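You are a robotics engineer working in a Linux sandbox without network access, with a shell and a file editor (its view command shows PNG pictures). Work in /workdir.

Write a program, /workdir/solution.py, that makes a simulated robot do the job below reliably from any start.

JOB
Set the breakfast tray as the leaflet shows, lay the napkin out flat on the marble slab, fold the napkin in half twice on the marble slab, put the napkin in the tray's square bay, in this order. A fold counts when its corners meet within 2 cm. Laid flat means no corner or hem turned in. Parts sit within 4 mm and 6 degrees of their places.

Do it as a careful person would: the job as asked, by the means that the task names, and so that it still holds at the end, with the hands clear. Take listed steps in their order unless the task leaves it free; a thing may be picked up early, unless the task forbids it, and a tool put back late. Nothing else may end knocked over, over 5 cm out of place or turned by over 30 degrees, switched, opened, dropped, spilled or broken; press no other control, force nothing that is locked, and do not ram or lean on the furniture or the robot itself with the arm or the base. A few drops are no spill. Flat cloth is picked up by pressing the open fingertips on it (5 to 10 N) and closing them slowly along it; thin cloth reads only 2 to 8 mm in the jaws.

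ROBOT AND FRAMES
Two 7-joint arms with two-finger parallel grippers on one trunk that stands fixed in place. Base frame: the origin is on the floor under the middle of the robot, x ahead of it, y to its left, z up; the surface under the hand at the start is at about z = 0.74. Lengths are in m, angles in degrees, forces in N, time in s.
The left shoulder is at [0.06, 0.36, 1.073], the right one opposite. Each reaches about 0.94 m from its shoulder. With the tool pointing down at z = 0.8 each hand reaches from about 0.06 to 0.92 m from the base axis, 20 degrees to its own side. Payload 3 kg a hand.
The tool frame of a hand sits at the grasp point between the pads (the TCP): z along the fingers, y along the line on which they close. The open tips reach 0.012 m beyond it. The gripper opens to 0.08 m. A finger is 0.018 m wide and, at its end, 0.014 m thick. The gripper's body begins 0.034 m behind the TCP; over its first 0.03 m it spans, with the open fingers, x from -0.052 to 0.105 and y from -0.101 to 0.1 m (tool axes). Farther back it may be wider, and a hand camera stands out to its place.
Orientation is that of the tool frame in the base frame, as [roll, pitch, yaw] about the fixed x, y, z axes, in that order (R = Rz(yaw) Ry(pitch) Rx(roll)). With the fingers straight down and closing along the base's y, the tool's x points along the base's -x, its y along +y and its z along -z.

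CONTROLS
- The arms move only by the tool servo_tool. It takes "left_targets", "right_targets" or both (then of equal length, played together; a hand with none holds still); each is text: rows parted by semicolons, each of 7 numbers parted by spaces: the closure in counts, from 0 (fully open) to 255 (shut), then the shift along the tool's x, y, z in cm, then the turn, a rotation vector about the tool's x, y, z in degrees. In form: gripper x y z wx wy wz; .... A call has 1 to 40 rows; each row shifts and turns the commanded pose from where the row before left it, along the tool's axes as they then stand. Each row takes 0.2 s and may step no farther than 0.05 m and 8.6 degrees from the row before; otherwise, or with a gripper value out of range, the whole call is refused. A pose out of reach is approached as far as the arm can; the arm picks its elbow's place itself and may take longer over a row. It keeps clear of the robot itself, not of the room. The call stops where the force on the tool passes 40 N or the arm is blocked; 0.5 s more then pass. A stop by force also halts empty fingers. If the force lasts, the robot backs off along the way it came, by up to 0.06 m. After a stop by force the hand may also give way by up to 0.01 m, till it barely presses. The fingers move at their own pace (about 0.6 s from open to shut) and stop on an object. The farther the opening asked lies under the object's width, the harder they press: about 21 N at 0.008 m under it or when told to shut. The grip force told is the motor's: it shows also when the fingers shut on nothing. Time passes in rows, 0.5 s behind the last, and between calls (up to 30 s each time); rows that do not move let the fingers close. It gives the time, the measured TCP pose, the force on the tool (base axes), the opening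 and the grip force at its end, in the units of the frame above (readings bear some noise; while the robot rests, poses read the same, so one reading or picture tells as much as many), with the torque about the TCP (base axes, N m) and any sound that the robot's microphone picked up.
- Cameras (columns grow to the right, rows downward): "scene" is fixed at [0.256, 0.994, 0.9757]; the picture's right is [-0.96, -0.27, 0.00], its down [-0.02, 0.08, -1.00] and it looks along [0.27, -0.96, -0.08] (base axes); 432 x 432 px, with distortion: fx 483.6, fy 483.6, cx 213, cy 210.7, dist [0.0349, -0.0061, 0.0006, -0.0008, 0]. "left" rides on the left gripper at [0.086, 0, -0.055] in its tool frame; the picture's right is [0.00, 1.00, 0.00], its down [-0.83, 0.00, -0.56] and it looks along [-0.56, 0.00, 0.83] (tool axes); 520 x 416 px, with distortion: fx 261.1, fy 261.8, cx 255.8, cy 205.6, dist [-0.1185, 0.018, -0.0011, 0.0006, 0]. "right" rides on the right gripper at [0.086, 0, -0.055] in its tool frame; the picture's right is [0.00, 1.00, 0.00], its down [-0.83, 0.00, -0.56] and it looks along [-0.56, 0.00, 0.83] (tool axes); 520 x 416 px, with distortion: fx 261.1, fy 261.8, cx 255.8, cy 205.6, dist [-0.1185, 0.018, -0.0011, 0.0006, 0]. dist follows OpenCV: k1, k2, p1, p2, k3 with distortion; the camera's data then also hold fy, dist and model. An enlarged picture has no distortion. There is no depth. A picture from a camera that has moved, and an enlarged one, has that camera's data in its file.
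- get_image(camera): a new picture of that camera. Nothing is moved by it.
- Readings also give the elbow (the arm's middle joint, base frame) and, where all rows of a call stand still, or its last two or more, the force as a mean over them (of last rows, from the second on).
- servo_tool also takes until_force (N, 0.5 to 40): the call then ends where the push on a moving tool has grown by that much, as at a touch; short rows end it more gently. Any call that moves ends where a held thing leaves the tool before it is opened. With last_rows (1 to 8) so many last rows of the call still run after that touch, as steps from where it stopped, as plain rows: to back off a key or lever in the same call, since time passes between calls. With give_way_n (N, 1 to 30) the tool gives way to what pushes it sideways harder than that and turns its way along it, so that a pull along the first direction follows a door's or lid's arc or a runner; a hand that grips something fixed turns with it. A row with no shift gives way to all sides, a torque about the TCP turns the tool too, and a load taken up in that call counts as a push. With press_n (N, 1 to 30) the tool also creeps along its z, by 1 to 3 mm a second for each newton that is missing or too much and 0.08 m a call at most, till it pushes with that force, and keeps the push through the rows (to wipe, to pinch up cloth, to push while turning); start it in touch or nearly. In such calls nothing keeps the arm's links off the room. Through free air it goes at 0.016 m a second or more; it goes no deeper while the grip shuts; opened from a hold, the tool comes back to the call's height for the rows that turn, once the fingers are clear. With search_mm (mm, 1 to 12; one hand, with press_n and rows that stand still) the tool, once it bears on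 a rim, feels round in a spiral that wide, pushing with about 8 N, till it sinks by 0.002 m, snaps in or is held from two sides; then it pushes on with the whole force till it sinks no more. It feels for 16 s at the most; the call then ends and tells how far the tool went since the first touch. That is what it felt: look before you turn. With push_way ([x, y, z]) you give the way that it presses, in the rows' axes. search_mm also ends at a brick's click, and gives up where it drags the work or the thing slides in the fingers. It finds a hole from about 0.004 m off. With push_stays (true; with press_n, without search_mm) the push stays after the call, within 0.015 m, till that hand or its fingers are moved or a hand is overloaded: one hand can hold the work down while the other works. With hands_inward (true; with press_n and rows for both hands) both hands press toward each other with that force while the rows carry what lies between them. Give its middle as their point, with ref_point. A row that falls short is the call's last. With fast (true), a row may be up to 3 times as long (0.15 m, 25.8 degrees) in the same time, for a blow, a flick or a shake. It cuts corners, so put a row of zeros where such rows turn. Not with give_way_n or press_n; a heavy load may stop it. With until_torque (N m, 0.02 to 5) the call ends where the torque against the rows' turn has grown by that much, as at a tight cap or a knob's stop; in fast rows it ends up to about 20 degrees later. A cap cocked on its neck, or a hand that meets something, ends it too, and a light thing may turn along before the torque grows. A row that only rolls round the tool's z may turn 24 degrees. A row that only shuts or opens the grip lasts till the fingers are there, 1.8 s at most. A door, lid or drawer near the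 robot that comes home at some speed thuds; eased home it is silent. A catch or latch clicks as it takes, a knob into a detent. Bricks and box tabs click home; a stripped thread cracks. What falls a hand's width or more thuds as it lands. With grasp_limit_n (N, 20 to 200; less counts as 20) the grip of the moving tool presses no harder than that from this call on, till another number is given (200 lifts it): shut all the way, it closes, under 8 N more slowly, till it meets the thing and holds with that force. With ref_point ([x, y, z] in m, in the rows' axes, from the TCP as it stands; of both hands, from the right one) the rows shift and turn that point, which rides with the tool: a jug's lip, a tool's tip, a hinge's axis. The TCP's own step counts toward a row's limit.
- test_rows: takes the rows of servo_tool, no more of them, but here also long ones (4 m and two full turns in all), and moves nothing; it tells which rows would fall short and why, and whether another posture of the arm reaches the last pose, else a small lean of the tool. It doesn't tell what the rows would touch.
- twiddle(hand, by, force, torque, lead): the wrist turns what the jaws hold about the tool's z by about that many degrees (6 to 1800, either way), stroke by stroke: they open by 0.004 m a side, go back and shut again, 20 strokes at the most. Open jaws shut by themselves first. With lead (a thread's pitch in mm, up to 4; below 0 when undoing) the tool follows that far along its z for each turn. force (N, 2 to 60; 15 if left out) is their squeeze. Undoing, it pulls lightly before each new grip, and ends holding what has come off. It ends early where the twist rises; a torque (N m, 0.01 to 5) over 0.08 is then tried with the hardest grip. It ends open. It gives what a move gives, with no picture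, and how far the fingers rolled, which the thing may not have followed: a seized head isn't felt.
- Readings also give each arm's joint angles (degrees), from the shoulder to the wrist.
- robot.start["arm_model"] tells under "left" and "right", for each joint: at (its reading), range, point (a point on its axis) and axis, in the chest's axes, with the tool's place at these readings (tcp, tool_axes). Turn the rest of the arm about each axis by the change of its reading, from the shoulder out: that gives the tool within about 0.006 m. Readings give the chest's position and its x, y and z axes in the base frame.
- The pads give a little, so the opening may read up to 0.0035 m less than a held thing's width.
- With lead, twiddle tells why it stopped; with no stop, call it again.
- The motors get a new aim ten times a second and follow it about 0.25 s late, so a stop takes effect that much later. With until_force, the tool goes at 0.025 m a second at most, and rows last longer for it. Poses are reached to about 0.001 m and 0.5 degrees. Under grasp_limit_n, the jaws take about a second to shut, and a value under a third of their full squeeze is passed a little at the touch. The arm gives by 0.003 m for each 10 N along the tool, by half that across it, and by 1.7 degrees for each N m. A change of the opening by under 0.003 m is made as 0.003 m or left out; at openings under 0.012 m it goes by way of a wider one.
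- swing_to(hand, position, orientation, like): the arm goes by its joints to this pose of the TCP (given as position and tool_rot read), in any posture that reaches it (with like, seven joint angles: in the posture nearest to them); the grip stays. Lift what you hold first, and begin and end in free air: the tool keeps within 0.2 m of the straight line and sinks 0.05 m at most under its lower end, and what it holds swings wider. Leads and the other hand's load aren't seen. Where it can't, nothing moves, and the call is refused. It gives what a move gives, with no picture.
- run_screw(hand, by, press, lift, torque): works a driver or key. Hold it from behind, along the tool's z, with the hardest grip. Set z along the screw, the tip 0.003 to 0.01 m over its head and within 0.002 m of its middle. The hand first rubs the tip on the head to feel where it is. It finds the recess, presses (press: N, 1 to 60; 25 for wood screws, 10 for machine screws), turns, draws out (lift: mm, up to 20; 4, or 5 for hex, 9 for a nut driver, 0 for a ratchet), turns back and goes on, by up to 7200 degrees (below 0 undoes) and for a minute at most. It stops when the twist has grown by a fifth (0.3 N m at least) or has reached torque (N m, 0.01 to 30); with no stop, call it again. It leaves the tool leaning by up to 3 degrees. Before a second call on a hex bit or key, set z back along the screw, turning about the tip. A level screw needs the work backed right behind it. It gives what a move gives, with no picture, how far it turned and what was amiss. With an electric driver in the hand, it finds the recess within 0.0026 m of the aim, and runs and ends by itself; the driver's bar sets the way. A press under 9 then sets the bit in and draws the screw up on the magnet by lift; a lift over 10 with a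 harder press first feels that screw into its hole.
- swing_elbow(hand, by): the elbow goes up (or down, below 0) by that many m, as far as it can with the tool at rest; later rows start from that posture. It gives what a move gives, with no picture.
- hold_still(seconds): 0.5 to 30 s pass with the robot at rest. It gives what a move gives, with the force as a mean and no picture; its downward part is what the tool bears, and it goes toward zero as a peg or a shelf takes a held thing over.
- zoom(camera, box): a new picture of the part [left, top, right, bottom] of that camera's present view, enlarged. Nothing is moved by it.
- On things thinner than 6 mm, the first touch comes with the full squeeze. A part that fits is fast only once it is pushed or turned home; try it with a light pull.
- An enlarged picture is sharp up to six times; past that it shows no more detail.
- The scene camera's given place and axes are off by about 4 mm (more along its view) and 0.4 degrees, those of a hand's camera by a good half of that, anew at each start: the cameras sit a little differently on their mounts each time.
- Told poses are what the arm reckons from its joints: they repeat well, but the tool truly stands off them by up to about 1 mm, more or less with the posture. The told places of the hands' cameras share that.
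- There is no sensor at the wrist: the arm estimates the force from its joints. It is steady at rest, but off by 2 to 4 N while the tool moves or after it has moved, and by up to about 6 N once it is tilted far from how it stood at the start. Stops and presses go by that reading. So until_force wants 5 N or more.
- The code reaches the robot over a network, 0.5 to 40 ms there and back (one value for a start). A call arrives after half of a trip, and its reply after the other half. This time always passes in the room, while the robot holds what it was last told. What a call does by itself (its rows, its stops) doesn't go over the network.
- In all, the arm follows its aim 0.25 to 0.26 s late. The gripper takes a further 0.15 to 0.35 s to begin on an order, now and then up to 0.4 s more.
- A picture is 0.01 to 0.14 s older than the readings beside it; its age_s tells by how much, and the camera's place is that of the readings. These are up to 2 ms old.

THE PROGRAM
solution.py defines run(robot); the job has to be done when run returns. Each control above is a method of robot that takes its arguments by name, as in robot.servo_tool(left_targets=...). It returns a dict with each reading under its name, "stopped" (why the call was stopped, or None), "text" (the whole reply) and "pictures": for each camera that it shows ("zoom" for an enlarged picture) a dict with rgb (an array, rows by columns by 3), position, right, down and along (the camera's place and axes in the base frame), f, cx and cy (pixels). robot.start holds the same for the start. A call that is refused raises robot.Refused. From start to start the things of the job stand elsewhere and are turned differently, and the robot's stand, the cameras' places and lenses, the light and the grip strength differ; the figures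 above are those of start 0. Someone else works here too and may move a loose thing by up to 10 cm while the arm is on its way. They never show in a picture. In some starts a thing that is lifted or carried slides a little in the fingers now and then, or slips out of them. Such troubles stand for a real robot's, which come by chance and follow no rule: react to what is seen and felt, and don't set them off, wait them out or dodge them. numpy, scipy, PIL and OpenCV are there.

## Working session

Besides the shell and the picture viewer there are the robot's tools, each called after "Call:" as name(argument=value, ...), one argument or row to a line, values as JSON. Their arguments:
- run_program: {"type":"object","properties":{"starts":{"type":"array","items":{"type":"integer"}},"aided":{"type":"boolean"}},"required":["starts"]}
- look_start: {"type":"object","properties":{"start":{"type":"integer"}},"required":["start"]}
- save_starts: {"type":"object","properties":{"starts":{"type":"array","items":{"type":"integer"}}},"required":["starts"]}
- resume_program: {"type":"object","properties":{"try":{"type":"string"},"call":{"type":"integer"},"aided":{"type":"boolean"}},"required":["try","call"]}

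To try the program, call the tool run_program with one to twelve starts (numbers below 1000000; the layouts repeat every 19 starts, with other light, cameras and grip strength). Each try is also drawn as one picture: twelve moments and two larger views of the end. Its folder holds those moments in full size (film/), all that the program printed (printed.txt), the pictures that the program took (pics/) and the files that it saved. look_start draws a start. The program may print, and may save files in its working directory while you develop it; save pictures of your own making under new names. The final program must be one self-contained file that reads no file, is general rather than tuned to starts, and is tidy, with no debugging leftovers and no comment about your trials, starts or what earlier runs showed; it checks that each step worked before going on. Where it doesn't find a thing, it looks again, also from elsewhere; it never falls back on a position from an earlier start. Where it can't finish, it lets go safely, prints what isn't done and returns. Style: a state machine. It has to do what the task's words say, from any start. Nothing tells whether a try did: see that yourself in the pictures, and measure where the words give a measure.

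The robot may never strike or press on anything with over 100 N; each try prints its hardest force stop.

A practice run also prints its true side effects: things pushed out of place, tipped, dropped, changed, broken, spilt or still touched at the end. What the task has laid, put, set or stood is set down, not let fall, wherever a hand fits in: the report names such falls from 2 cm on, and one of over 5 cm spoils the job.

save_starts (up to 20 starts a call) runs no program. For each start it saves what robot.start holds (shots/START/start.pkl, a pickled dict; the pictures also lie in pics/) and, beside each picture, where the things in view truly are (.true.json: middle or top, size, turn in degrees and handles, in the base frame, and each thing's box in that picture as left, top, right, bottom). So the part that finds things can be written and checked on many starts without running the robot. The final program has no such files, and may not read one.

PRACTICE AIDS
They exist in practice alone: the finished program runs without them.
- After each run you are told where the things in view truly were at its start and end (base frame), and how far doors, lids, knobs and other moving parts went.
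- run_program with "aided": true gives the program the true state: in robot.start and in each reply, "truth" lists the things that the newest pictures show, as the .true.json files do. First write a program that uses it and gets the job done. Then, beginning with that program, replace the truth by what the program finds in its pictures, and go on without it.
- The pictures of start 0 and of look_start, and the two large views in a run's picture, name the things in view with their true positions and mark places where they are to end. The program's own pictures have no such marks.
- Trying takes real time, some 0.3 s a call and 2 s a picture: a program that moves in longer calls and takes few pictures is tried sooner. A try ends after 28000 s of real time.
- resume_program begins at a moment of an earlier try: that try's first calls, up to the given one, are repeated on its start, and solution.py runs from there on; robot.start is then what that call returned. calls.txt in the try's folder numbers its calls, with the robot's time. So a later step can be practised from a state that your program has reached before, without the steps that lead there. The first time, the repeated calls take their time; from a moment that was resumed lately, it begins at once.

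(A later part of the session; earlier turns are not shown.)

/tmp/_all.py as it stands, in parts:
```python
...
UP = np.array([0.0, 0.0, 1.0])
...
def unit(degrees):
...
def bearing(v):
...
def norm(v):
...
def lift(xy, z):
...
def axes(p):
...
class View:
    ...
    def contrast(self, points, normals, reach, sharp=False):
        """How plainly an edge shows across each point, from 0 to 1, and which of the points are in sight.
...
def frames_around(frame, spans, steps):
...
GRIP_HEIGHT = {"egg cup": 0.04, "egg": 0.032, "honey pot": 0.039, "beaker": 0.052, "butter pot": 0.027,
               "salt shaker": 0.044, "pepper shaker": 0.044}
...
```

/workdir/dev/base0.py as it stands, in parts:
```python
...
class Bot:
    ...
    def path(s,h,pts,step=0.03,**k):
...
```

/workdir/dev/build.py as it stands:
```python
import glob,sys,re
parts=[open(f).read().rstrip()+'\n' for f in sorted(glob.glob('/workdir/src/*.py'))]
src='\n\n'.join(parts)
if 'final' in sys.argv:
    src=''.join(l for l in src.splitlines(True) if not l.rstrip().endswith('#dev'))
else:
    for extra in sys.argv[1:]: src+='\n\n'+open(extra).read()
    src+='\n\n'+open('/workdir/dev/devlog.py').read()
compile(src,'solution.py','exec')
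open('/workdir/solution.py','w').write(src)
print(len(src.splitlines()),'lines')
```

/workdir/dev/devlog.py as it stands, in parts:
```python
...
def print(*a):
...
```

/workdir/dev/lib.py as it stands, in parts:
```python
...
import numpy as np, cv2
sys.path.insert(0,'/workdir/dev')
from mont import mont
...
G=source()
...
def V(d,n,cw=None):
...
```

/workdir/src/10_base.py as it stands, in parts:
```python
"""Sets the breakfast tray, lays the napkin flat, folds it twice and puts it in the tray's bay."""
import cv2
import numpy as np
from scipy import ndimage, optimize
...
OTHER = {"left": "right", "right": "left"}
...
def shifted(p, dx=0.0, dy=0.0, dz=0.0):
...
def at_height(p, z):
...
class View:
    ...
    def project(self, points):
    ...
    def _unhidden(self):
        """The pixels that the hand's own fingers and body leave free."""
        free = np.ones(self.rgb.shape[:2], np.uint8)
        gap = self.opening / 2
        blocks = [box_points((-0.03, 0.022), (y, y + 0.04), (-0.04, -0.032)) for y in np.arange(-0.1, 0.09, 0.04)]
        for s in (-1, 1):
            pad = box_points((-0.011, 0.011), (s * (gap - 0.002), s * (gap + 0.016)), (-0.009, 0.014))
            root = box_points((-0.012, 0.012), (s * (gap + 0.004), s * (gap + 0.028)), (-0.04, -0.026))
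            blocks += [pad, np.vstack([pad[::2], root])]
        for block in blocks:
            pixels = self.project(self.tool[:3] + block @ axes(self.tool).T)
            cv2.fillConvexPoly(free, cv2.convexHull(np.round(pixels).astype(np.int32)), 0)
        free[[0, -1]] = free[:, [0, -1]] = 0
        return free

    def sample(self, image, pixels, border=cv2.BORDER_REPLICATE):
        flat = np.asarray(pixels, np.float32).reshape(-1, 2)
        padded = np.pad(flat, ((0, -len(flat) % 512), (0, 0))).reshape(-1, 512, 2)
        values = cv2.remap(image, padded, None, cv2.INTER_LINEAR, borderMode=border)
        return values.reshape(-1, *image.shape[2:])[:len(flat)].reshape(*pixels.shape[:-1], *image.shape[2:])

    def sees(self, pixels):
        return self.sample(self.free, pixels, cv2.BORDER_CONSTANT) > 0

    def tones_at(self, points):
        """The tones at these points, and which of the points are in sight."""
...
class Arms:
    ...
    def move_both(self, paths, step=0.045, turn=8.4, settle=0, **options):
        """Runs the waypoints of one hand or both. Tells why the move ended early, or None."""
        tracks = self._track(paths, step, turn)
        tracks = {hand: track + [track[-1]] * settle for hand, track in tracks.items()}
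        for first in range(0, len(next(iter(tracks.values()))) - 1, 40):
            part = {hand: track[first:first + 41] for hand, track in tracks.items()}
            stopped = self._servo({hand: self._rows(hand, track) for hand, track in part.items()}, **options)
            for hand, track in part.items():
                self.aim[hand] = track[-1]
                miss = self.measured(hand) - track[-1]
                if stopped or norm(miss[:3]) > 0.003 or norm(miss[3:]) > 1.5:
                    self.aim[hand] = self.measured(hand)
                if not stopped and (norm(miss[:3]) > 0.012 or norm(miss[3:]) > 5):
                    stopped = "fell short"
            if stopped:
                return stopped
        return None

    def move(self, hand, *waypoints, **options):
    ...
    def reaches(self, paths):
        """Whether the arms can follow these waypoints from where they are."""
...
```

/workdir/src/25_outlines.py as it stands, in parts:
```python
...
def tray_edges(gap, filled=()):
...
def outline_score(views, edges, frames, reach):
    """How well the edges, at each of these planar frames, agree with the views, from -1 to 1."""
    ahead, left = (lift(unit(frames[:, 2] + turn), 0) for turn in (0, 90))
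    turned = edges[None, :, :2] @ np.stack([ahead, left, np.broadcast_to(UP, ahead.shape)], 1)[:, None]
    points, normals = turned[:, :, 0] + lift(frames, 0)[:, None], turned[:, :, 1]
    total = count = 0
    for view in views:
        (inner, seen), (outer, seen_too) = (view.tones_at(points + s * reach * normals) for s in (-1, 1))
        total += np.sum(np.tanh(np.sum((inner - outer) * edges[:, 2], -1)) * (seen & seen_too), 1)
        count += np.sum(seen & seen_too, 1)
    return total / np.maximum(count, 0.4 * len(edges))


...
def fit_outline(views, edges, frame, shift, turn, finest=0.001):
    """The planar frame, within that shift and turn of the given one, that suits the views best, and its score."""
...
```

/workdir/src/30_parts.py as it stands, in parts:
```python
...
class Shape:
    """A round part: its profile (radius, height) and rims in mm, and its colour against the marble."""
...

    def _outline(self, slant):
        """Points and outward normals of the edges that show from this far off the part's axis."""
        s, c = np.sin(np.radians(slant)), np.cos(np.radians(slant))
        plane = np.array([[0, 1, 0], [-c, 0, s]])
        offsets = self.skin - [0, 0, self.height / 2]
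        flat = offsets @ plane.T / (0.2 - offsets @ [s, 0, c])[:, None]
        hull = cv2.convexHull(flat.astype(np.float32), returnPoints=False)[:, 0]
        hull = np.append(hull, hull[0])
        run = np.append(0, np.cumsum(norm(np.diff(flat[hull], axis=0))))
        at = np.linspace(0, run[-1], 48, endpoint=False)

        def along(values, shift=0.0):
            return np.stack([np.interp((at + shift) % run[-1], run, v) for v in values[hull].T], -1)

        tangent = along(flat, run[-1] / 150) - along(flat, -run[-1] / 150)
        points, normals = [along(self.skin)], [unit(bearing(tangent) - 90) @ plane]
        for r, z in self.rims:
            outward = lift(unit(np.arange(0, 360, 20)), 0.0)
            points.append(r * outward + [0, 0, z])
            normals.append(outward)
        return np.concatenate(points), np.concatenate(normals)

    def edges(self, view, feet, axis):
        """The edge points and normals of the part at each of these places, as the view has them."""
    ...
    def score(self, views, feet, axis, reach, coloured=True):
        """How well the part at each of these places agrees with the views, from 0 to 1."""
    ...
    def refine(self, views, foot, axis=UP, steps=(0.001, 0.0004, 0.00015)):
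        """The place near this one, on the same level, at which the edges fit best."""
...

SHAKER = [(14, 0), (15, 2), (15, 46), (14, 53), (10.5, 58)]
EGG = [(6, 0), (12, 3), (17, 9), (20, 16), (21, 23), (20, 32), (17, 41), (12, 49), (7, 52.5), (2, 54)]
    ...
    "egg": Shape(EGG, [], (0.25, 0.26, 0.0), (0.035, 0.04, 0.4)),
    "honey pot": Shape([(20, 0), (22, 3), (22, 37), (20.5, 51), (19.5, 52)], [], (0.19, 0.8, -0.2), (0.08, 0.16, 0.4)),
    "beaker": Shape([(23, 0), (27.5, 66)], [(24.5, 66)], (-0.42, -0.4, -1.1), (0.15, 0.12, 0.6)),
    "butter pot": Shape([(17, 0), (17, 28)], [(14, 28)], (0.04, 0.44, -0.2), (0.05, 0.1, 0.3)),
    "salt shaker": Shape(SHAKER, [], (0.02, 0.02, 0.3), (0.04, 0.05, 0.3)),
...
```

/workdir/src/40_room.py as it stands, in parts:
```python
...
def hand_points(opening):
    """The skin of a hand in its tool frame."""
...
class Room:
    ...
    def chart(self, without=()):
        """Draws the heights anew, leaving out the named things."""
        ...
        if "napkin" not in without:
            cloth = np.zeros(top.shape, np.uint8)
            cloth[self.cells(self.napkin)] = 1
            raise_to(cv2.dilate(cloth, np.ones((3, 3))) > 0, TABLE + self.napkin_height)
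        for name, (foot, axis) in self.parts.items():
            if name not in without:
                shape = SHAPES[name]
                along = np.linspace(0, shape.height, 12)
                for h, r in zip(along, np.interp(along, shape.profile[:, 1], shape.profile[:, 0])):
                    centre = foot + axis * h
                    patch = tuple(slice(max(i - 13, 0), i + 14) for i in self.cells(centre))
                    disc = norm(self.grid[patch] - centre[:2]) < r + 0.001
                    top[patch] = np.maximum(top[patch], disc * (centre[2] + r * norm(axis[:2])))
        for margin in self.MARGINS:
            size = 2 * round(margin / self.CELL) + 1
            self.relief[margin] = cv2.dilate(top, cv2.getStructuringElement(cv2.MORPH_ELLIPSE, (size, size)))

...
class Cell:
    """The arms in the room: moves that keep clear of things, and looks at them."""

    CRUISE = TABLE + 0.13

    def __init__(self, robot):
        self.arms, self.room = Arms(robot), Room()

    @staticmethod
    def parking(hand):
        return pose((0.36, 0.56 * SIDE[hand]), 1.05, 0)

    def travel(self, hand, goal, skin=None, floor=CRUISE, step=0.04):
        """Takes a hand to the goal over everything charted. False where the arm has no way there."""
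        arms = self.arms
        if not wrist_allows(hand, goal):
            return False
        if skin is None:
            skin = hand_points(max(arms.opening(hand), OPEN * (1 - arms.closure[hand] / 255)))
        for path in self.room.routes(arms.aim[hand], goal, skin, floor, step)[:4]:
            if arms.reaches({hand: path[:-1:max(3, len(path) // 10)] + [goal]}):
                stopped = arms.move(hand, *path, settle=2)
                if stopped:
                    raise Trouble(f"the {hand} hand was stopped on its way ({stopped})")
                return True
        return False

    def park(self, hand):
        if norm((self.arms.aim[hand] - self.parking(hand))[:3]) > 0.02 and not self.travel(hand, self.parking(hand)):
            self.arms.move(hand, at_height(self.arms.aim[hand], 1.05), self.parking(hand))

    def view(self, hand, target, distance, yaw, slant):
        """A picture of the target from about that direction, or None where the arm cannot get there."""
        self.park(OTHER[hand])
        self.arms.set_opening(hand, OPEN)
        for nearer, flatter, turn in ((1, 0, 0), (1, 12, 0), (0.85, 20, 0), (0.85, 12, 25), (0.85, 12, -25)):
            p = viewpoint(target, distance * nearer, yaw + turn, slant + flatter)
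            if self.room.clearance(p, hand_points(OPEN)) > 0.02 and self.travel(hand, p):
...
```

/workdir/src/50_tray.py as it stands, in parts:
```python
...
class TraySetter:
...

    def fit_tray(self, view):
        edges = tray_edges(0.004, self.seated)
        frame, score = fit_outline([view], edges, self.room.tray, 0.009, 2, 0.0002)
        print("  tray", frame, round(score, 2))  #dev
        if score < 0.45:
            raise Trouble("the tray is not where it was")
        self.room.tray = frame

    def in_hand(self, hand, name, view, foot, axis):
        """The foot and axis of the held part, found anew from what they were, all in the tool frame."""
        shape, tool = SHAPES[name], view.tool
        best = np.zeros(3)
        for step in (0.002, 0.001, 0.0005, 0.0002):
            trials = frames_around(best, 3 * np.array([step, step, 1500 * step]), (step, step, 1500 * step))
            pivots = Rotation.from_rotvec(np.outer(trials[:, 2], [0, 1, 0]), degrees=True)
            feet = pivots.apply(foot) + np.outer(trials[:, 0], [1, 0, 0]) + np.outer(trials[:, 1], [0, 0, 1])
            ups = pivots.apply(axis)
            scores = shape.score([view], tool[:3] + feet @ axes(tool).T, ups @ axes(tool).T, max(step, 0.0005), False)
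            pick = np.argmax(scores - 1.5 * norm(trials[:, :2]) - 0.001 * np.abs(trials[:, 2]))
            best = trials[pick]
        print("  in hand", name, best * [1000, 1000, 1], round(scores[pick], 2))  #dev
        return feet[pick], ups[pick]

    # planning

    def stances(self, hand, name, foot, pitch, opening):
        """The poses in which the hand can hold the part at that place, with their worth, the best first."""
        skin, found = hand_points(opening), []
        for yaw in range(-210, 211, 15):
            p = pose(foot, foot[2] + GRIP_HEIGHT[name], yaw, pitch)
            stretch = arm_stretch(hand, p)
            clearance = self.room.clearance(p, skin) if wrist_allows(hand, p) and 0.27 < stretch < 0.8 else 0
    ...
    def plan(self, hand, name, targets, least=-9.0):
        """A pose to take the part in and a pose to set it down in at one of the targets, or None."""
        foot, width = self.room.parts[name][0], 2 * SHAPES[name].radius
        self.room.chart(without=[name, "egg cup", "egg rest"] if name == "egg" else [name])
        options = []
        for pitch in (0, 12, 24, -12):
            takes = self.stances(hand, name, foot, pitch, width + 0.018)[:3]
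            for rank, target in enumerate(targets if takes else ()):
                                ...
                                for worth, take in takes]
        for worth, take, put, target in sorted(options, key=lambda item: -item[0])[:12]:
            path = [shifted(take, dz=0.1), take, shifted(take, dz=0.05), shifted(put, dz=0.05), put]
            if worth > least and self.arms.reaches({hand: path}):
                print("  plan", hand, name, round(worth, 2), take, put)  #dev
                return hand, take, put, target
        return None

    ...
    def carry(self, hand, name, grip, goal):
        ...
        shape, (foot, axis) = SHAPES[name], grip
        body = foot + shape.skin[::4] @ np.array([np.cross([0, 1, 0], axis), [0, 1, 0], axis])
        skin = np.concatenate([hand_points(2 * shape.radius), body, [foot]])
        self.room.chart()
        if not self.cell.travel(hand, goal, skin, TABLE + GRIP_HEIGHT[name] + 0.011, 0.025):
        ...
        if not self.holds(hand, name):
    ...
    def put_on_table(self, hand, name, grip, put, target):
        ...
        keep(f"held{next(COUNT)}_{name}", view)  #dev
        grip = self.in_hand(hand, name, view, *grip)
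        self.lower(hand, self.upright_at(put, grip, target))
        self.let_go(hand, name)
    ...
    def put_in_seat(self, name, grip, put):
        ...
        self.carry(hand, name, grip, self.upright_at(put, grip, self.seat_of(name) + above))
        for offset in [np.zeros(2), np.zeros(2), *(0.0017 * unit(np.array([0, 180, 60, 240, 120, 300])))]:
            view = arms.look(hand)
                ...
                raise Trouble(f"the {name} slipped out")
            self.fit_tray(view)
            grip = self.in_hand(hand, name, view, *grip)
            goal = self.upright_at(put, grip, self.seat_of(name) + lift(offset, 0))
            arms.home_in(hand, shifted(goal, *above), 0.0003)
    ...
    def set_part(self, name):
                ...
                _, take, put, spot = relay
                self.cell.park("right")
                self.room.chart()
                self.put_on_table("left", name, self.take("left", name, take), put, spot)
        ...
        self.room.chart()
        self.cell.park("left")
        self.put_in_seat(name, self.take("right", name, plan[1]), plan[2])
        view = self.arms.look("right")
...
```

View /workdir/view/a.png

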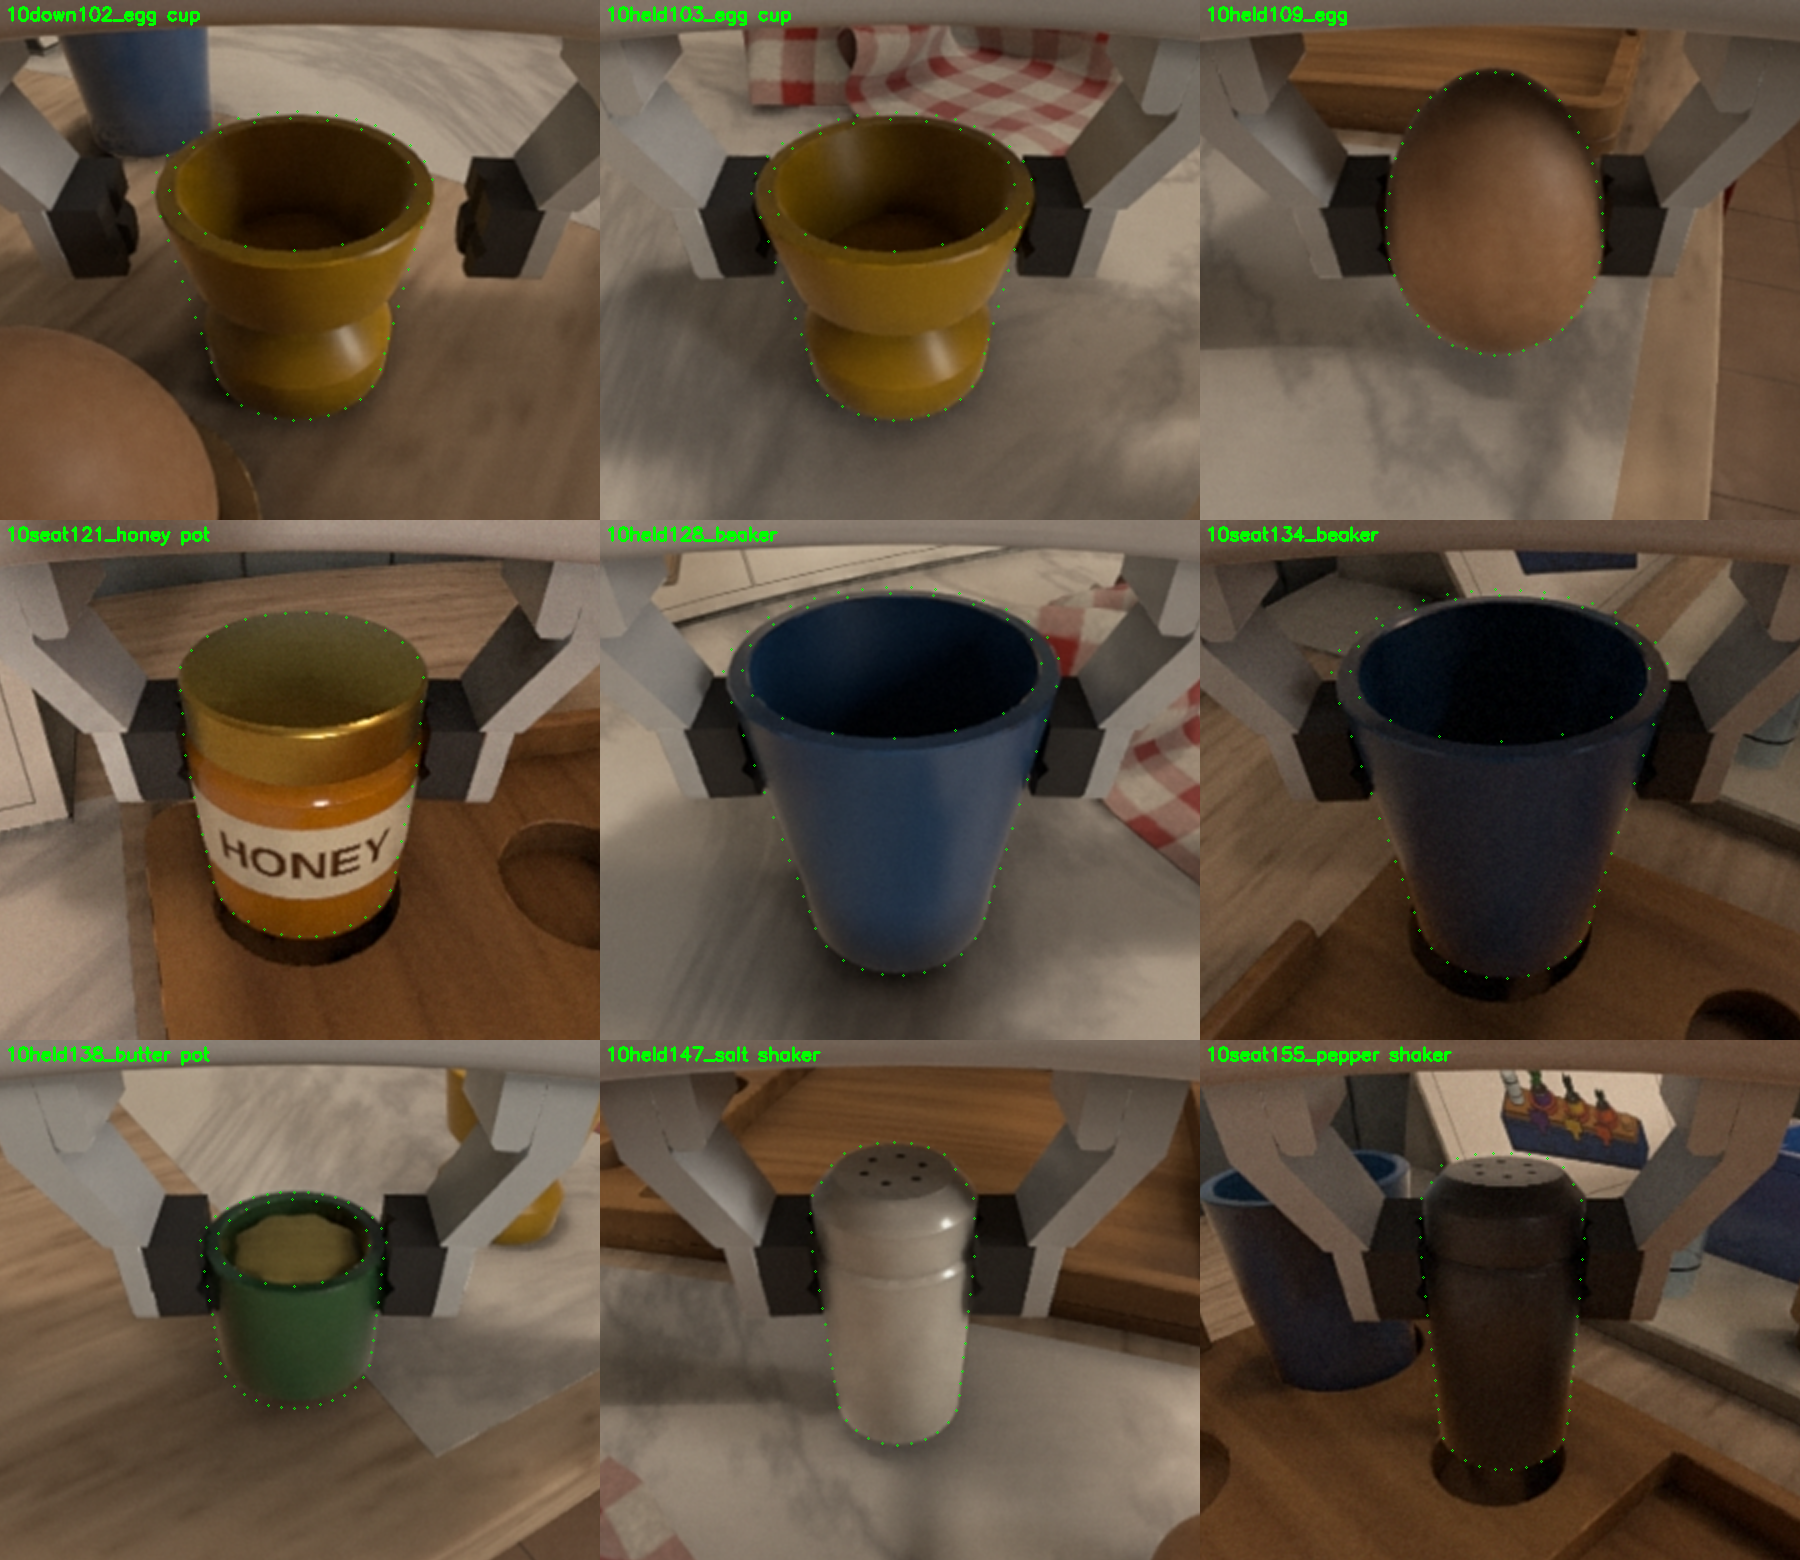

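```bash
cd /workdir; python3 - <<'E'
s=open('/workdir/src/30_parts.py').read()
a=s.index("        flat = offsets @ plane.T"); b=s.index("        for r, z in self.rims:")
s=s[:a]+'''        flat = offsets @ plane.T / (0.13 - offsets @ [s, 0, c])[:, None]
        first = cv2.convexHull(flat.astype(np.float32), returnPoints=False)[:, 0]
        second = np.roll(first, -1)
        middle = (self.skin[first] + self.skin[second]) / 2
        on_skin = norm(middle[:, :2]) < self.radius_at(middle[:, 2]) + 0.001
        run = np.append(0, np.cumsum(norm(flat[second] - flat[first]) * on_skin + 1e-12))
        at = np.interp(np.linspace(0, run[-1], 48, endpoint=False) + run[-1] / 96, run, np.arange(len(run)))
        a, b, share = first[at.astype(int)], second[at.astype(int)], (at % 1)[:, None]
        points = [self.skin[a] + share * (self.skin[b] - self.skin[a])]
        normals = [unit(bearing(flat[b] - flat[a]) - 90) @ plane]
'''+s[b:]
s=s.replace('''    def _outline(self''','''    def radius_at(self, height):
        return np.interp(height, self.profile[:, 1], self.profile[:, 0])

    def _outline(self''')
open('/workdir/src/30_parts.py','w').write(s)
s=open('/workdir/src/40_room.py').read().replace("np.interp(along, shape.profile[:, 1], shape.profile[:, 0])","shape.radius_at(along)")
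open('/workdir/src/40_room.py','w').write(s)
E
cat > dev/t_prof.py <<'E'
import sys,re; sys.path.insert(0,'/workdir/dev')
from lib import *
init={'egg cup':([(20.5,0),(21,2),(21,8),(12,20),(19,27),(24.3,45),(23.8,46)],[(21,46)]),
 'egg':(EGG,[]),'honey pot':([(20,0),(22,2),(22,37),(20.5,41),(20.5,51),(19.5,52)],[]),
 'beaker':([(22,0),(23,1.5),(27.3,65),(26.8,66)],[(24.5,66)]),'butter pot':([(15,0),(16,2),(17,27),(16.5,28)],[(14,28)]),'shaker':([(14,0),(15,2),(15,46),(14.5,53),(10.5,58)],[])}
data={k:[] for k in init}
for d in glob.glob('/workdir/runs/011_start*'):
    log=[l for l in open(d+'/log.txt') if l.startswith('  hover')]
    hov=sorted(glob.glob(d+'/hover*.pkl'))
    for l,h in zip(log,hov):
        nm=os.path.basename(h)[:-4]; name=nm.split('_')[1]; k=int(nm[5:8])
        foot=np.array(re.search(r'\[(.*?)\]',l).group(1).split(),float)
        if not os.path.exists(f'{d}/down{k+1}_{name}.pkl'): continue
        if name=='egg' and (d.endswith('t0') or d.endswith('t10')) and sum(x[2]==d for x in data['egg'])>=1: continue
        data['shaker' if 'shaker' in name else name].append(([V(d,nm),V(d,f'down{k+1}_{name}')],foot,d))
class Fast(Shape):
    def __init__(s,profile,rims):
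        s.profile,s.rims=np.array(profile)/1000,np.reshape(rims,(-1,2))/1000; s.radius,s.height=s.profile.max(0)
        s.skin=np.concatenate([lift(r*unit(np.arange(0,360,5)),z) for r,z in s.profile]); s.c={}; s.outlines=s
    def __getitem__(s,idx):
        for i in set(idx.tolist()):
            if i not in s.c: s.c[i]=np.array(s._outline(2*i))
        return np.array([s.c[i] for i in idx])
for k,(prof,rims) in init.items():
    prof=np.array(prof,float); rims=np.array(rims,float).reshape(-1,2); D=data[k]; feet=[x[1] for x in D]
    def sc(p,r):
        sh=Fast(p,r); tot=0
        for x,f in zip(D,feet):
            for v in x[0]:
                P,N=sh.edges(v,f[None],UP); c,seen=v.contrast(P,N,0.0004); tot+=(c*seen).sum()/seen.sum()
        return tot/len(D)/2
    for it in range(5):
        sh=Fast(prof,rims); feet=[sh.refine(x[0],f,steps=(0.0004,0.00015)) for x,f in zip(D,feet)]
        best=sc(prof,rims)
        for arr in (prof,rims):
            for i in range(len(arr)):
                for j in (0,1):
                    if j==1 and (arr is rims or i in (0,len(arr)-1) or k=='egg'): continue
                    for st in (0.3,-0.3) if j==0 else (0.6,-0.6):
                        arr[i,j]+=st; s2=sc(prof,rims) if (np.diff(prof[:,1])>0).all() else 0
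                        if s2>best+2e-4: best=s2
                        else: arr[i,j]-=st
    sh=Fast(prof,rims)
    dd=[]
    for x,f in zip(D,feet):
        a,b=[sh.refine([v],f) for v in x[0]]; dd.append((b-a)@axes(x[0][0].tool)*1000)
    print(k,len(D),round(best,3),[tuple(p) for p in prof.round(1).tolist()],rims.round(1).tolist(),'down-hover',np.mean(dd,0)[:2].round(2),np.std(dd,0)[:2].round(2))
E
python3 dev/t_prof.py
```

```text
egg cup 6 0.787 [(19.6, 0.0), (20.1, 3.2), (20.7, 8.0), (12.0, 20.0), (19.0, 27.0), (24.3, 45.0), (23.5, 46.0)] [[20.4, 46.0]] down-hover [-0.27 -0.05] [0.42 0.39]
egg 4 0.616 [(6.0, 0.0), (12.0, 3.0), (17.0, 9.0), (20.3, 16.0), (21.3, 23.0), (20.6, 32.0), (17.6, 41.0), (12.0, 49.0), (7.6, 52.5), (2.0, 54.0)] [] down-hover [-0.18 -0.09] [0.3  0.11]
honey pot 9 0.661 [(20.0, 0.0), (22.3, 2.6), (21.7, 35.2), (20.5, 41.0), (20.5, 51.0), (19.8, 52.0)] [] down-hover [-0.45  0.1 ] [0.3  0.25]
beaker 6 0.664 [(22.0, 0.0), (22.7, 1.5), (27.0, 65.6), (25.9, 66.0)] [[23.6, 66.0]] down-hover [-0.47  0.06] [0.27 0.16]
butter pot 3 0.678 [(15.0, 0.0), (16.3, 2.0), (16.7, 27.6), (16.5, 28.0)] [[13.4, 28.0]] down-hover [0.03 0.06] [0.13 0.05]
shaker 7 0.572 [(13.7, 0.0), (15.0, 2.0), (14.7, 45.4), (13.9, 53.6), (9.9, 58.0)] [] down-hover [-0.22  0.1 ] [0.42 0.22]
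```

```bash
cd /workdir; python3 - <<'E'
s=open('/workdir/src/30_parts.py').read()
s=s[:s.index('SHAKER = [')]+'''CUP = [(19.8, 0), (20.5, 3), (20.7, 8), (12, 20), (19, 27), (24.3, 45), (23.5, 46)]
EGG = [(6, 0), (12, 3), (17, 9), (20.2, 16), (21.2, 23), (20.5, 32), (17.5, 41), (12, 49), (7.5, 52.5), (2, 54)]
POT = [(20, 0), (22.1, 2.5), (21.9, 35), (20.5, 41), (20.5, 51), (19.8, 52)]
SHAKER = [(13.7, 0), (15, 2), (14.8, 45), (13.9, 53.6), (9.9, 58)]
SHAPES = {
    "egg cup": Shape(CUP, [(20.4, 46)], (0.25, 1.1, -0.5), (0.07, 0.3, 0.5)),
    "egg": Shape(EGG, [], (0.25, 0.26, 0.0), (0.035, 0.04, 0.4)),
    "honey pot": Shape(POT, [], (0.19, 0.8, -0.2), (0.08, 0.16, 0.4)),
    "beaker": Shape([(22, 0), (22.7, 1.5), (27.1, 65.5), (26, 66)], [(23.6, 66)], (-0.42, -0.4, -1.1), (0.15, 0.12, 0.6)),
    "butter pot": Shape([(15, 0), (16.3, 2), (16.8, 28)], [(13.4, 28)], (0.04, 0.44, -0.2), (0.05, 0.1, 0.3)),
    "salt shaker": Shape(SHAKER, [], (0.02, 0.02, 0.3), (0.04, 0.05, 0.3)),
    "pepper shaker": Shape(SHAKER, [], (0.03, 0.0, -0.65), (0.05, 0.06, 0.3)),
    "egg rest": Shape([(27, 0), (27, 18)], [(20, 18)], (0.21, 0.34, -0.45), (0.06, 0.08, 0.35)),
}
'''
open('/workdir/src/30_parts.py','w').write(s)
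E
cat > dev/t_inhand.py <<'E'
import sys,re; sys.path.insert(0,'/workdir/dev')
from lib import *
G['print']=lambda *a:None
R=[]
for p in sorted(glob.glob('/workdir/runs/011_start*/held*.pkl')+glob.glob('/workdir/runs/011_start*/seat*.pkl')):
    d,nm=os.path.dirname(p),os.path.basename(p)[:-4]; name=nm.split('_')[1]; k=int(nm[4:7])
    if not glob.glob(f'{d}/down{k-1}*'): continue
    v=V(d,nm); sh=SHAPES[name]; tool=v.tool; A=axes(tool)
    foot=-UP*GRIP_HEIGHT[name]@A; axis=UP@A
    best=np.zeros(3)
    for step in (0.002,0.001,0.0005,0.0002):
        tr=frames_around(best,3*np.array([step,step,1500*step]),(step,step,1500*step))
        pv=Rotation.from_rotvec(np.outer(tr[:,2],[0,1,0]),degrees=True)
        feet=pv.apply(foot)+np.outer(tr[:,0],[1,0,0])+np.outer(tr[:,1],[0,0,1]); ups=pv.apply(axis)
        sc=sh.score([v],tool[:3]+feet@A.T,ups@A.T,max(step,0.0005),False)
        i=np.argmax(sc-15*norm(tr[:,:2])-0.004*np.abs(tr[:,2])); best=tr[i]
    s0=sh.score([v],(tool[:3]+foot@A.T)[None],UP,0.0005,False)[0]
    R.append((name,d[-2:],nm[:7],(best*[1000,1000,1]).round(1),((feet[i]-foot)*1000).round(1),round(s0,2),round(sc[i],2)))
for r in sorted(R,key=lambda r:r[:3]): print(*r)
E
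python3 dev/t_inhand.py
```

```text
beaker 10 held128 [-0.8  1.3  1. ] [0.2 0.  1.3] 0.53 0.62
beaker 10 held131 [-1.6  1.6  0.6] [-1.1  0.   1.6] 0.53 0.61
beaker 10 seat134 [-0.4  1.8  0.8] [0.3 0.  1.8] 0.5 0.72
beaker t0 held120 [-0.6  0.8  1.5] [ 0.8 -0.   0.8] 0.53 0.59
beaker t0 held123 [-1.1  1.4  0.2] [-1.  -0.   1.4] 0.57 0.64
beaker t0 held126 [-1.7  1.3  2.1] [0.2 0.  1.3] 0.54 0.61
butter pot 10 held138 [0. 0. 0.] [0. 0. 0.] 0.63 0.63
butter pot 10 held141 [0.5 0.  0. ] [0.5 0.  0. ] 0.61 0.63
butter pot 10 held144 [-0.3  0.2 -0.8] [-0.7  0.   0.2] 0.63 0.66
egg 10 held109 [-2.2  1.5  0.8] [-1.8  0.   1.5] 0.48 0.58
egg 10 held112 [  0.1   2.2 -12.8] [-7.   0.   1.4] 0.37 0.5
egg 10 held115 [ -1.9   3.1 -14.8] [-10.1   0.    2. ] 0.2 0.5
egg t0 held102 [-2.   1.5  0.8] [-1.6  0.   1.5] 0.49 0.59
egg t0 held105 [-0.4 -0.5 -2. ] [-1.5  0.  -0.5] 0.46 0.54
egg t0 held108 [-10.4   9.9  -0.8] [-10.8   0.    9.9] 0.24 0.54
egg t3 seat114 [0.  1.  0.9] [ 0.5 -0.   1. ] 0.59 0.68
egg t9 seat111 [-0.2 -0.2  0. ] [-0.2  0.  -0.2] 0.69 0.7
egg cup 10 held103 [ 0.2  0.5 -0.3] [-0.   0.   0.5] 0.77 0.82
egg cup 10 held106 [0. 0. 0.] [0. 0. 0.] 0.82 0.82
egg cup t3 held102 [-0.2  0.7  0. ] [-0.2  0.   0.7] 0.69 0.73
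egg cup t3 seat105 [ 0.2  1.3 -0.4] [-0.1 -0.   1.3] 0.65 0.83
egg cup t9 held102 [ 0.3  0.2 -0.6] [-0.1 -0.   0.2] 0.77 0.79
egg cup t9 seat105 [ 0.  -0.2 -0.4] [-0.3 -0.  -0.2] 0.84 0.85
honey pot 10 held118 [ 0.  -0.2 -0.6] [-0.4 -0.  -0.2] 0.51 0.54
honey pot 10 seat121 [ 0.9 -0.2  0.2] [ 1.  -0.  -0.2] 0.67 0.71
honey pot t0 held111 [ 0.4 -0.6  1.6] [ 1.5  0.  -0.6] 0.58 0.61
honey pot t0 held114 [ 0.2  0.  -0.9] [-0.4 -0.  -0. ] 0.61 0.62
honey pot t0 held117 [ 0.  -0.5  0. ] [ 0.   0.  -0.5] 0.58 0.61
honey pot t3 held118 [ 2.2 -0.7 -4.8] [-1.1  0.  -0.8] 0.42 0.54
honey pot t3 seat121 [ 0.8 -0.3  0.8] [ 1.3  0.  -0.4] 0.69 0.71
honey pot t9 held115 [ 0.5  0.  -3. ] [-1.5  0.  -0. ] 0.55 0.6
honey pot t9 seat118 [ 0.2  0.2 -0.6] [-0.2 -0.   0.3] 0.72 0.73
pepper shaker 10 held152 [-0.3 -0.2 -0.4] [-0.6 -0.  -0.2] 0.44 0.47
pepper shaker 10 seat155 [0.2 0.3 0.3] [0.4 0.  0.2] 0.49 0.53
pepper shaker t0 held137 [-0.3 -0.5 -6.3] [-5.   0.  -1.8] 0.39 0.47
pepper shaker t0 seat140 [-0.4  0.   0.9] [ 0.3  0.  -0.1] 0.56 0.57
salt shaker 10 held147 [0.2 0.3 0. ] [0.2 0.  0.3] 0.52 0.53
salt shaker t0 held129 [-0.7 -1.   1. ] [ 0.1  0.  -0.8] 0.3 0.45
salt shaker t0 seat132 [0.5 0.7 0. ] [0.5 0.  0.7] 0.52 0.66
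```

```bash
cd /workdir; python3 - <<'E'
s=open('/workdir/src/10_base.py').read()
s=s.replace('''        for block in blocks:
            pixels = self.project(self.tool[:3] + block @ axes(self.tool).T)
            cv2.fillConvexPoly(free, cv2.convexHull(np.round(pixels).astype(np.int32)), 0)
        free[[0, -1]] = free[:, [0, -1]] = 0
        return free
''','''        for block in blocks:
            self._hide(free, self.tool[:3] + block @ axes(self.tool).T)
        free[[0, -1]] = free[:, [0, -1]] = 0
        return free

    def _hide(self, free, points):
        cv2.fillConvexPoly(free, cv2.convexHull(np.round(self.project(points)).astype(np.int32)), 0)

    def behind(self, bodies):
        """The same view without what these bodies, each given by its points, cover."""
        view = copy.copy(self)
        view.free = self.free.copy()
        for points in bodies:
            self._hide(view.free, points)
        return view
''').replace("import cv2\n","import copy\n\nimport cv2\n")
s=s.replace('''                    stopped = "fell short"
''','''                    stopped = "fell short"
                    print("SHORT", hand, miss, track[-1], self.reading["text"][:900])  #dev
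''')
open('/workdir/src/10_base.py','w').write(s)

s=open('/workdir/src/30_parts.py').read()
s=s.replace('''    def _outline(self''','''    def body(self, foot, axis):
        """The points of the part's skin as it stands at that foot, along that axis."""
        across = np.cross(axis, [0.6, 0.8, 0.3])
        across /= norm(across)
        return foot + self.skin[::3] @ np.array([across, np.cross(axis, across), axis])

    def _outline(self''')
open('/workdir/src/30_parts.py','w').write(s)

s=open('/workdir/src/25_outlines.py').read()
s=s.replace("return total / np.maximum(count, 0.4 * len(edges))","return total / np.maximum(count, min(0.4 * len(edges), 60))")
open('/workdir/src/25_outlines.py','w').write(s)

s=open('/workdir/src/50_tray.py').read()
s=s.replace('''    def fit_tray(self, view):
        edges = tray_edges(0.004, self.seated)
        frame, score = fit_outline([view], edges, self.room.tray, 0.009, 2, 0.0002)
''','''    def fit_tray(self, view, held=()):
        bodies = [SHAPES[name].body(*place) for name, place in self.room.parts.items() if name in self.seated]
        edges = tray_edges(0.003, self.seated)
        frame, score = fit_outline([view.behind([*bodies, *held])], edges, self.room.tray, 0.006, 1, 0.0002)
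''')
a=s.index("    def in_hand("); b=s.index("    # planning")
s=s[:a]+'''    @staticmethod
    def in_hand(name, view, grip, doubt=0.08):
        """The foot and axis of the held part in the tool frame: as they were, unless the view shows it slid."""
        shape, tool = SHAPES[name], view.tool

        def best_fit(freedom):
            best = np.zeros(3)
            for step in (0.003, 0.0015, 0.0006, 0.0002):
                steps = step * np.array([1, 1, 1500])
                trials = frames_around(best, 3 * steps * freedom, steps)
                pivots = Rotation.from_rotvec(np.outer(trials[:, 2], [0, 1, 0]), degrees=True)
                feet, ups = pivots.apply(grip[0]) + trials[:, [0, 2, 1]] * [1, 0, 1], pivots.apply(grip[1])
                scores = shape.score([view], tool[:3] + feet @ axes(tool).T, ups @ axes(tool).T, max(step, 5e-4), False)
                pick = np.argmax(scores - 8 * norm(trials[:, :2]) - 0.003 * np.abs(trials[:, 2]))
                best = trials[pick]
            print("  in hand", name, best * [1000, 1000, 1], round(scores[pick], 2))  #dev
            return scores[pick], (feet[pick], ups[pick])

        (plain, sunk), (free, slid) = best_fit([0, 1, 0]), best_fit([1, 1, 1])
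        return slid if free > plain + doubt else sunk

'''+s[b:]
s=s.replace('''        for worth, take, put, target in sorted(options, key=lambda item: -item[0])[:12]:
            path = [shifted(take, dz=0.1), take, shifted(take, dz=0.05), shifted(put, dz=0.05), put]
            if worth > least and self.arms.reaches({hand: path}):
''','''        options = sorted((option for option in options if option[0] > least), key=lambda option: -option[0])
        if options:
            self.cell.park(OTHER[hand])
        for worth, take, put, target in options[:16]:
            path = [shifted(take, dz=0.1), take, shifted(take, dz=0.05), shifted(put, dz=0.05), put]
            if self.arms.reaches({hand: path}):
''')
s=s.replace('''        body = foot + shape.skin[::4] @ np.array([np.cross([0, 1, 0], axis), [0, 1, 0], axis])
        skin = np.concatenate([hand_points(2 * shape.radius), body, [foot]])
''','''        skin = np.concatenate([hand_points(2 * shape.radius), shape.body(foot, axis), [foot]])
''')
s=s.replace("grip = self.in_hand(hand, name, view, *grip)\n        self.lower","grip = self.in_hand(name, view, grip)\n        self.lower")
s=s.replace('''            self.fit_tray(view)
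            grip = self.in_hand(hand, name, view, *grip)
''','''            grip = self.in_hand(name, view, grip, 0.08 if attempt == 0 else 0.02)
            self.fit_tray(view, [view.tool[:3] + SHAPES[name].body(*grip) @ axes(view.tool).T])
''').replace("for offset in [np.zeros(2), np.zeros(2), *(0.0017 * unit(np.array([0, 180, 60, 240, 120, 300])))]:","for attempt, offset in enumerate([(0, 0), (0, 0), *(0.0017 * unit(np.array([0, 180, 60, 240, 120, 300])))]):")
s=s.replace('''                self.cell.park("right")
''','').replace('''        self.cell.park("left")
''','')
open('/workdir/src/50_tray.py','w').write(s)
s=open('/workdir/src/40_room.py').read()
s=s.replace('''        if norm((self.arms.aim[hand] - self.parking(hand))[:3]) > 0.02 and not self.travel(hand, self.parking(hand)):
            self.arms.move(hand, at_height(self.arms.aim[hand], 1.05), self.parking(hand))
''','''        if norm((self.arms.aim[hand] - self.parking(hand))[:3]) > 0.02:
            self.room.chart()
            if not self.travel(hand, self.parking(hand)):
                self.arms.move(hand, at_height(self.arms.aim[hand], 1.05), self.parking(hand))
''')
open('/workdir/src/40_room.py','w').write(s)
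E
python3 dev/build.py
cat > dev/rep.py <<'E'
import sys,glob,re
run=sys.argv[1]; pat=sys.argv[2] if len(sys.argv)>2 else 'TROUBLE|CRASH|SHORT|END|Error'
for d in sorted(glob.glob(f'/workdir/runs/{run}_start*'),key=lambda d:int(d.split('start')[1])):
    print('==',d.split('/')[-1])
    for l in open(d+'/log.txt'):
        if re.search(pat,l): print(l.rstrip()[:int(sys.argv[3]) if len(sys.argv)>3 else 150])
E
```

```text
1154 lines
```

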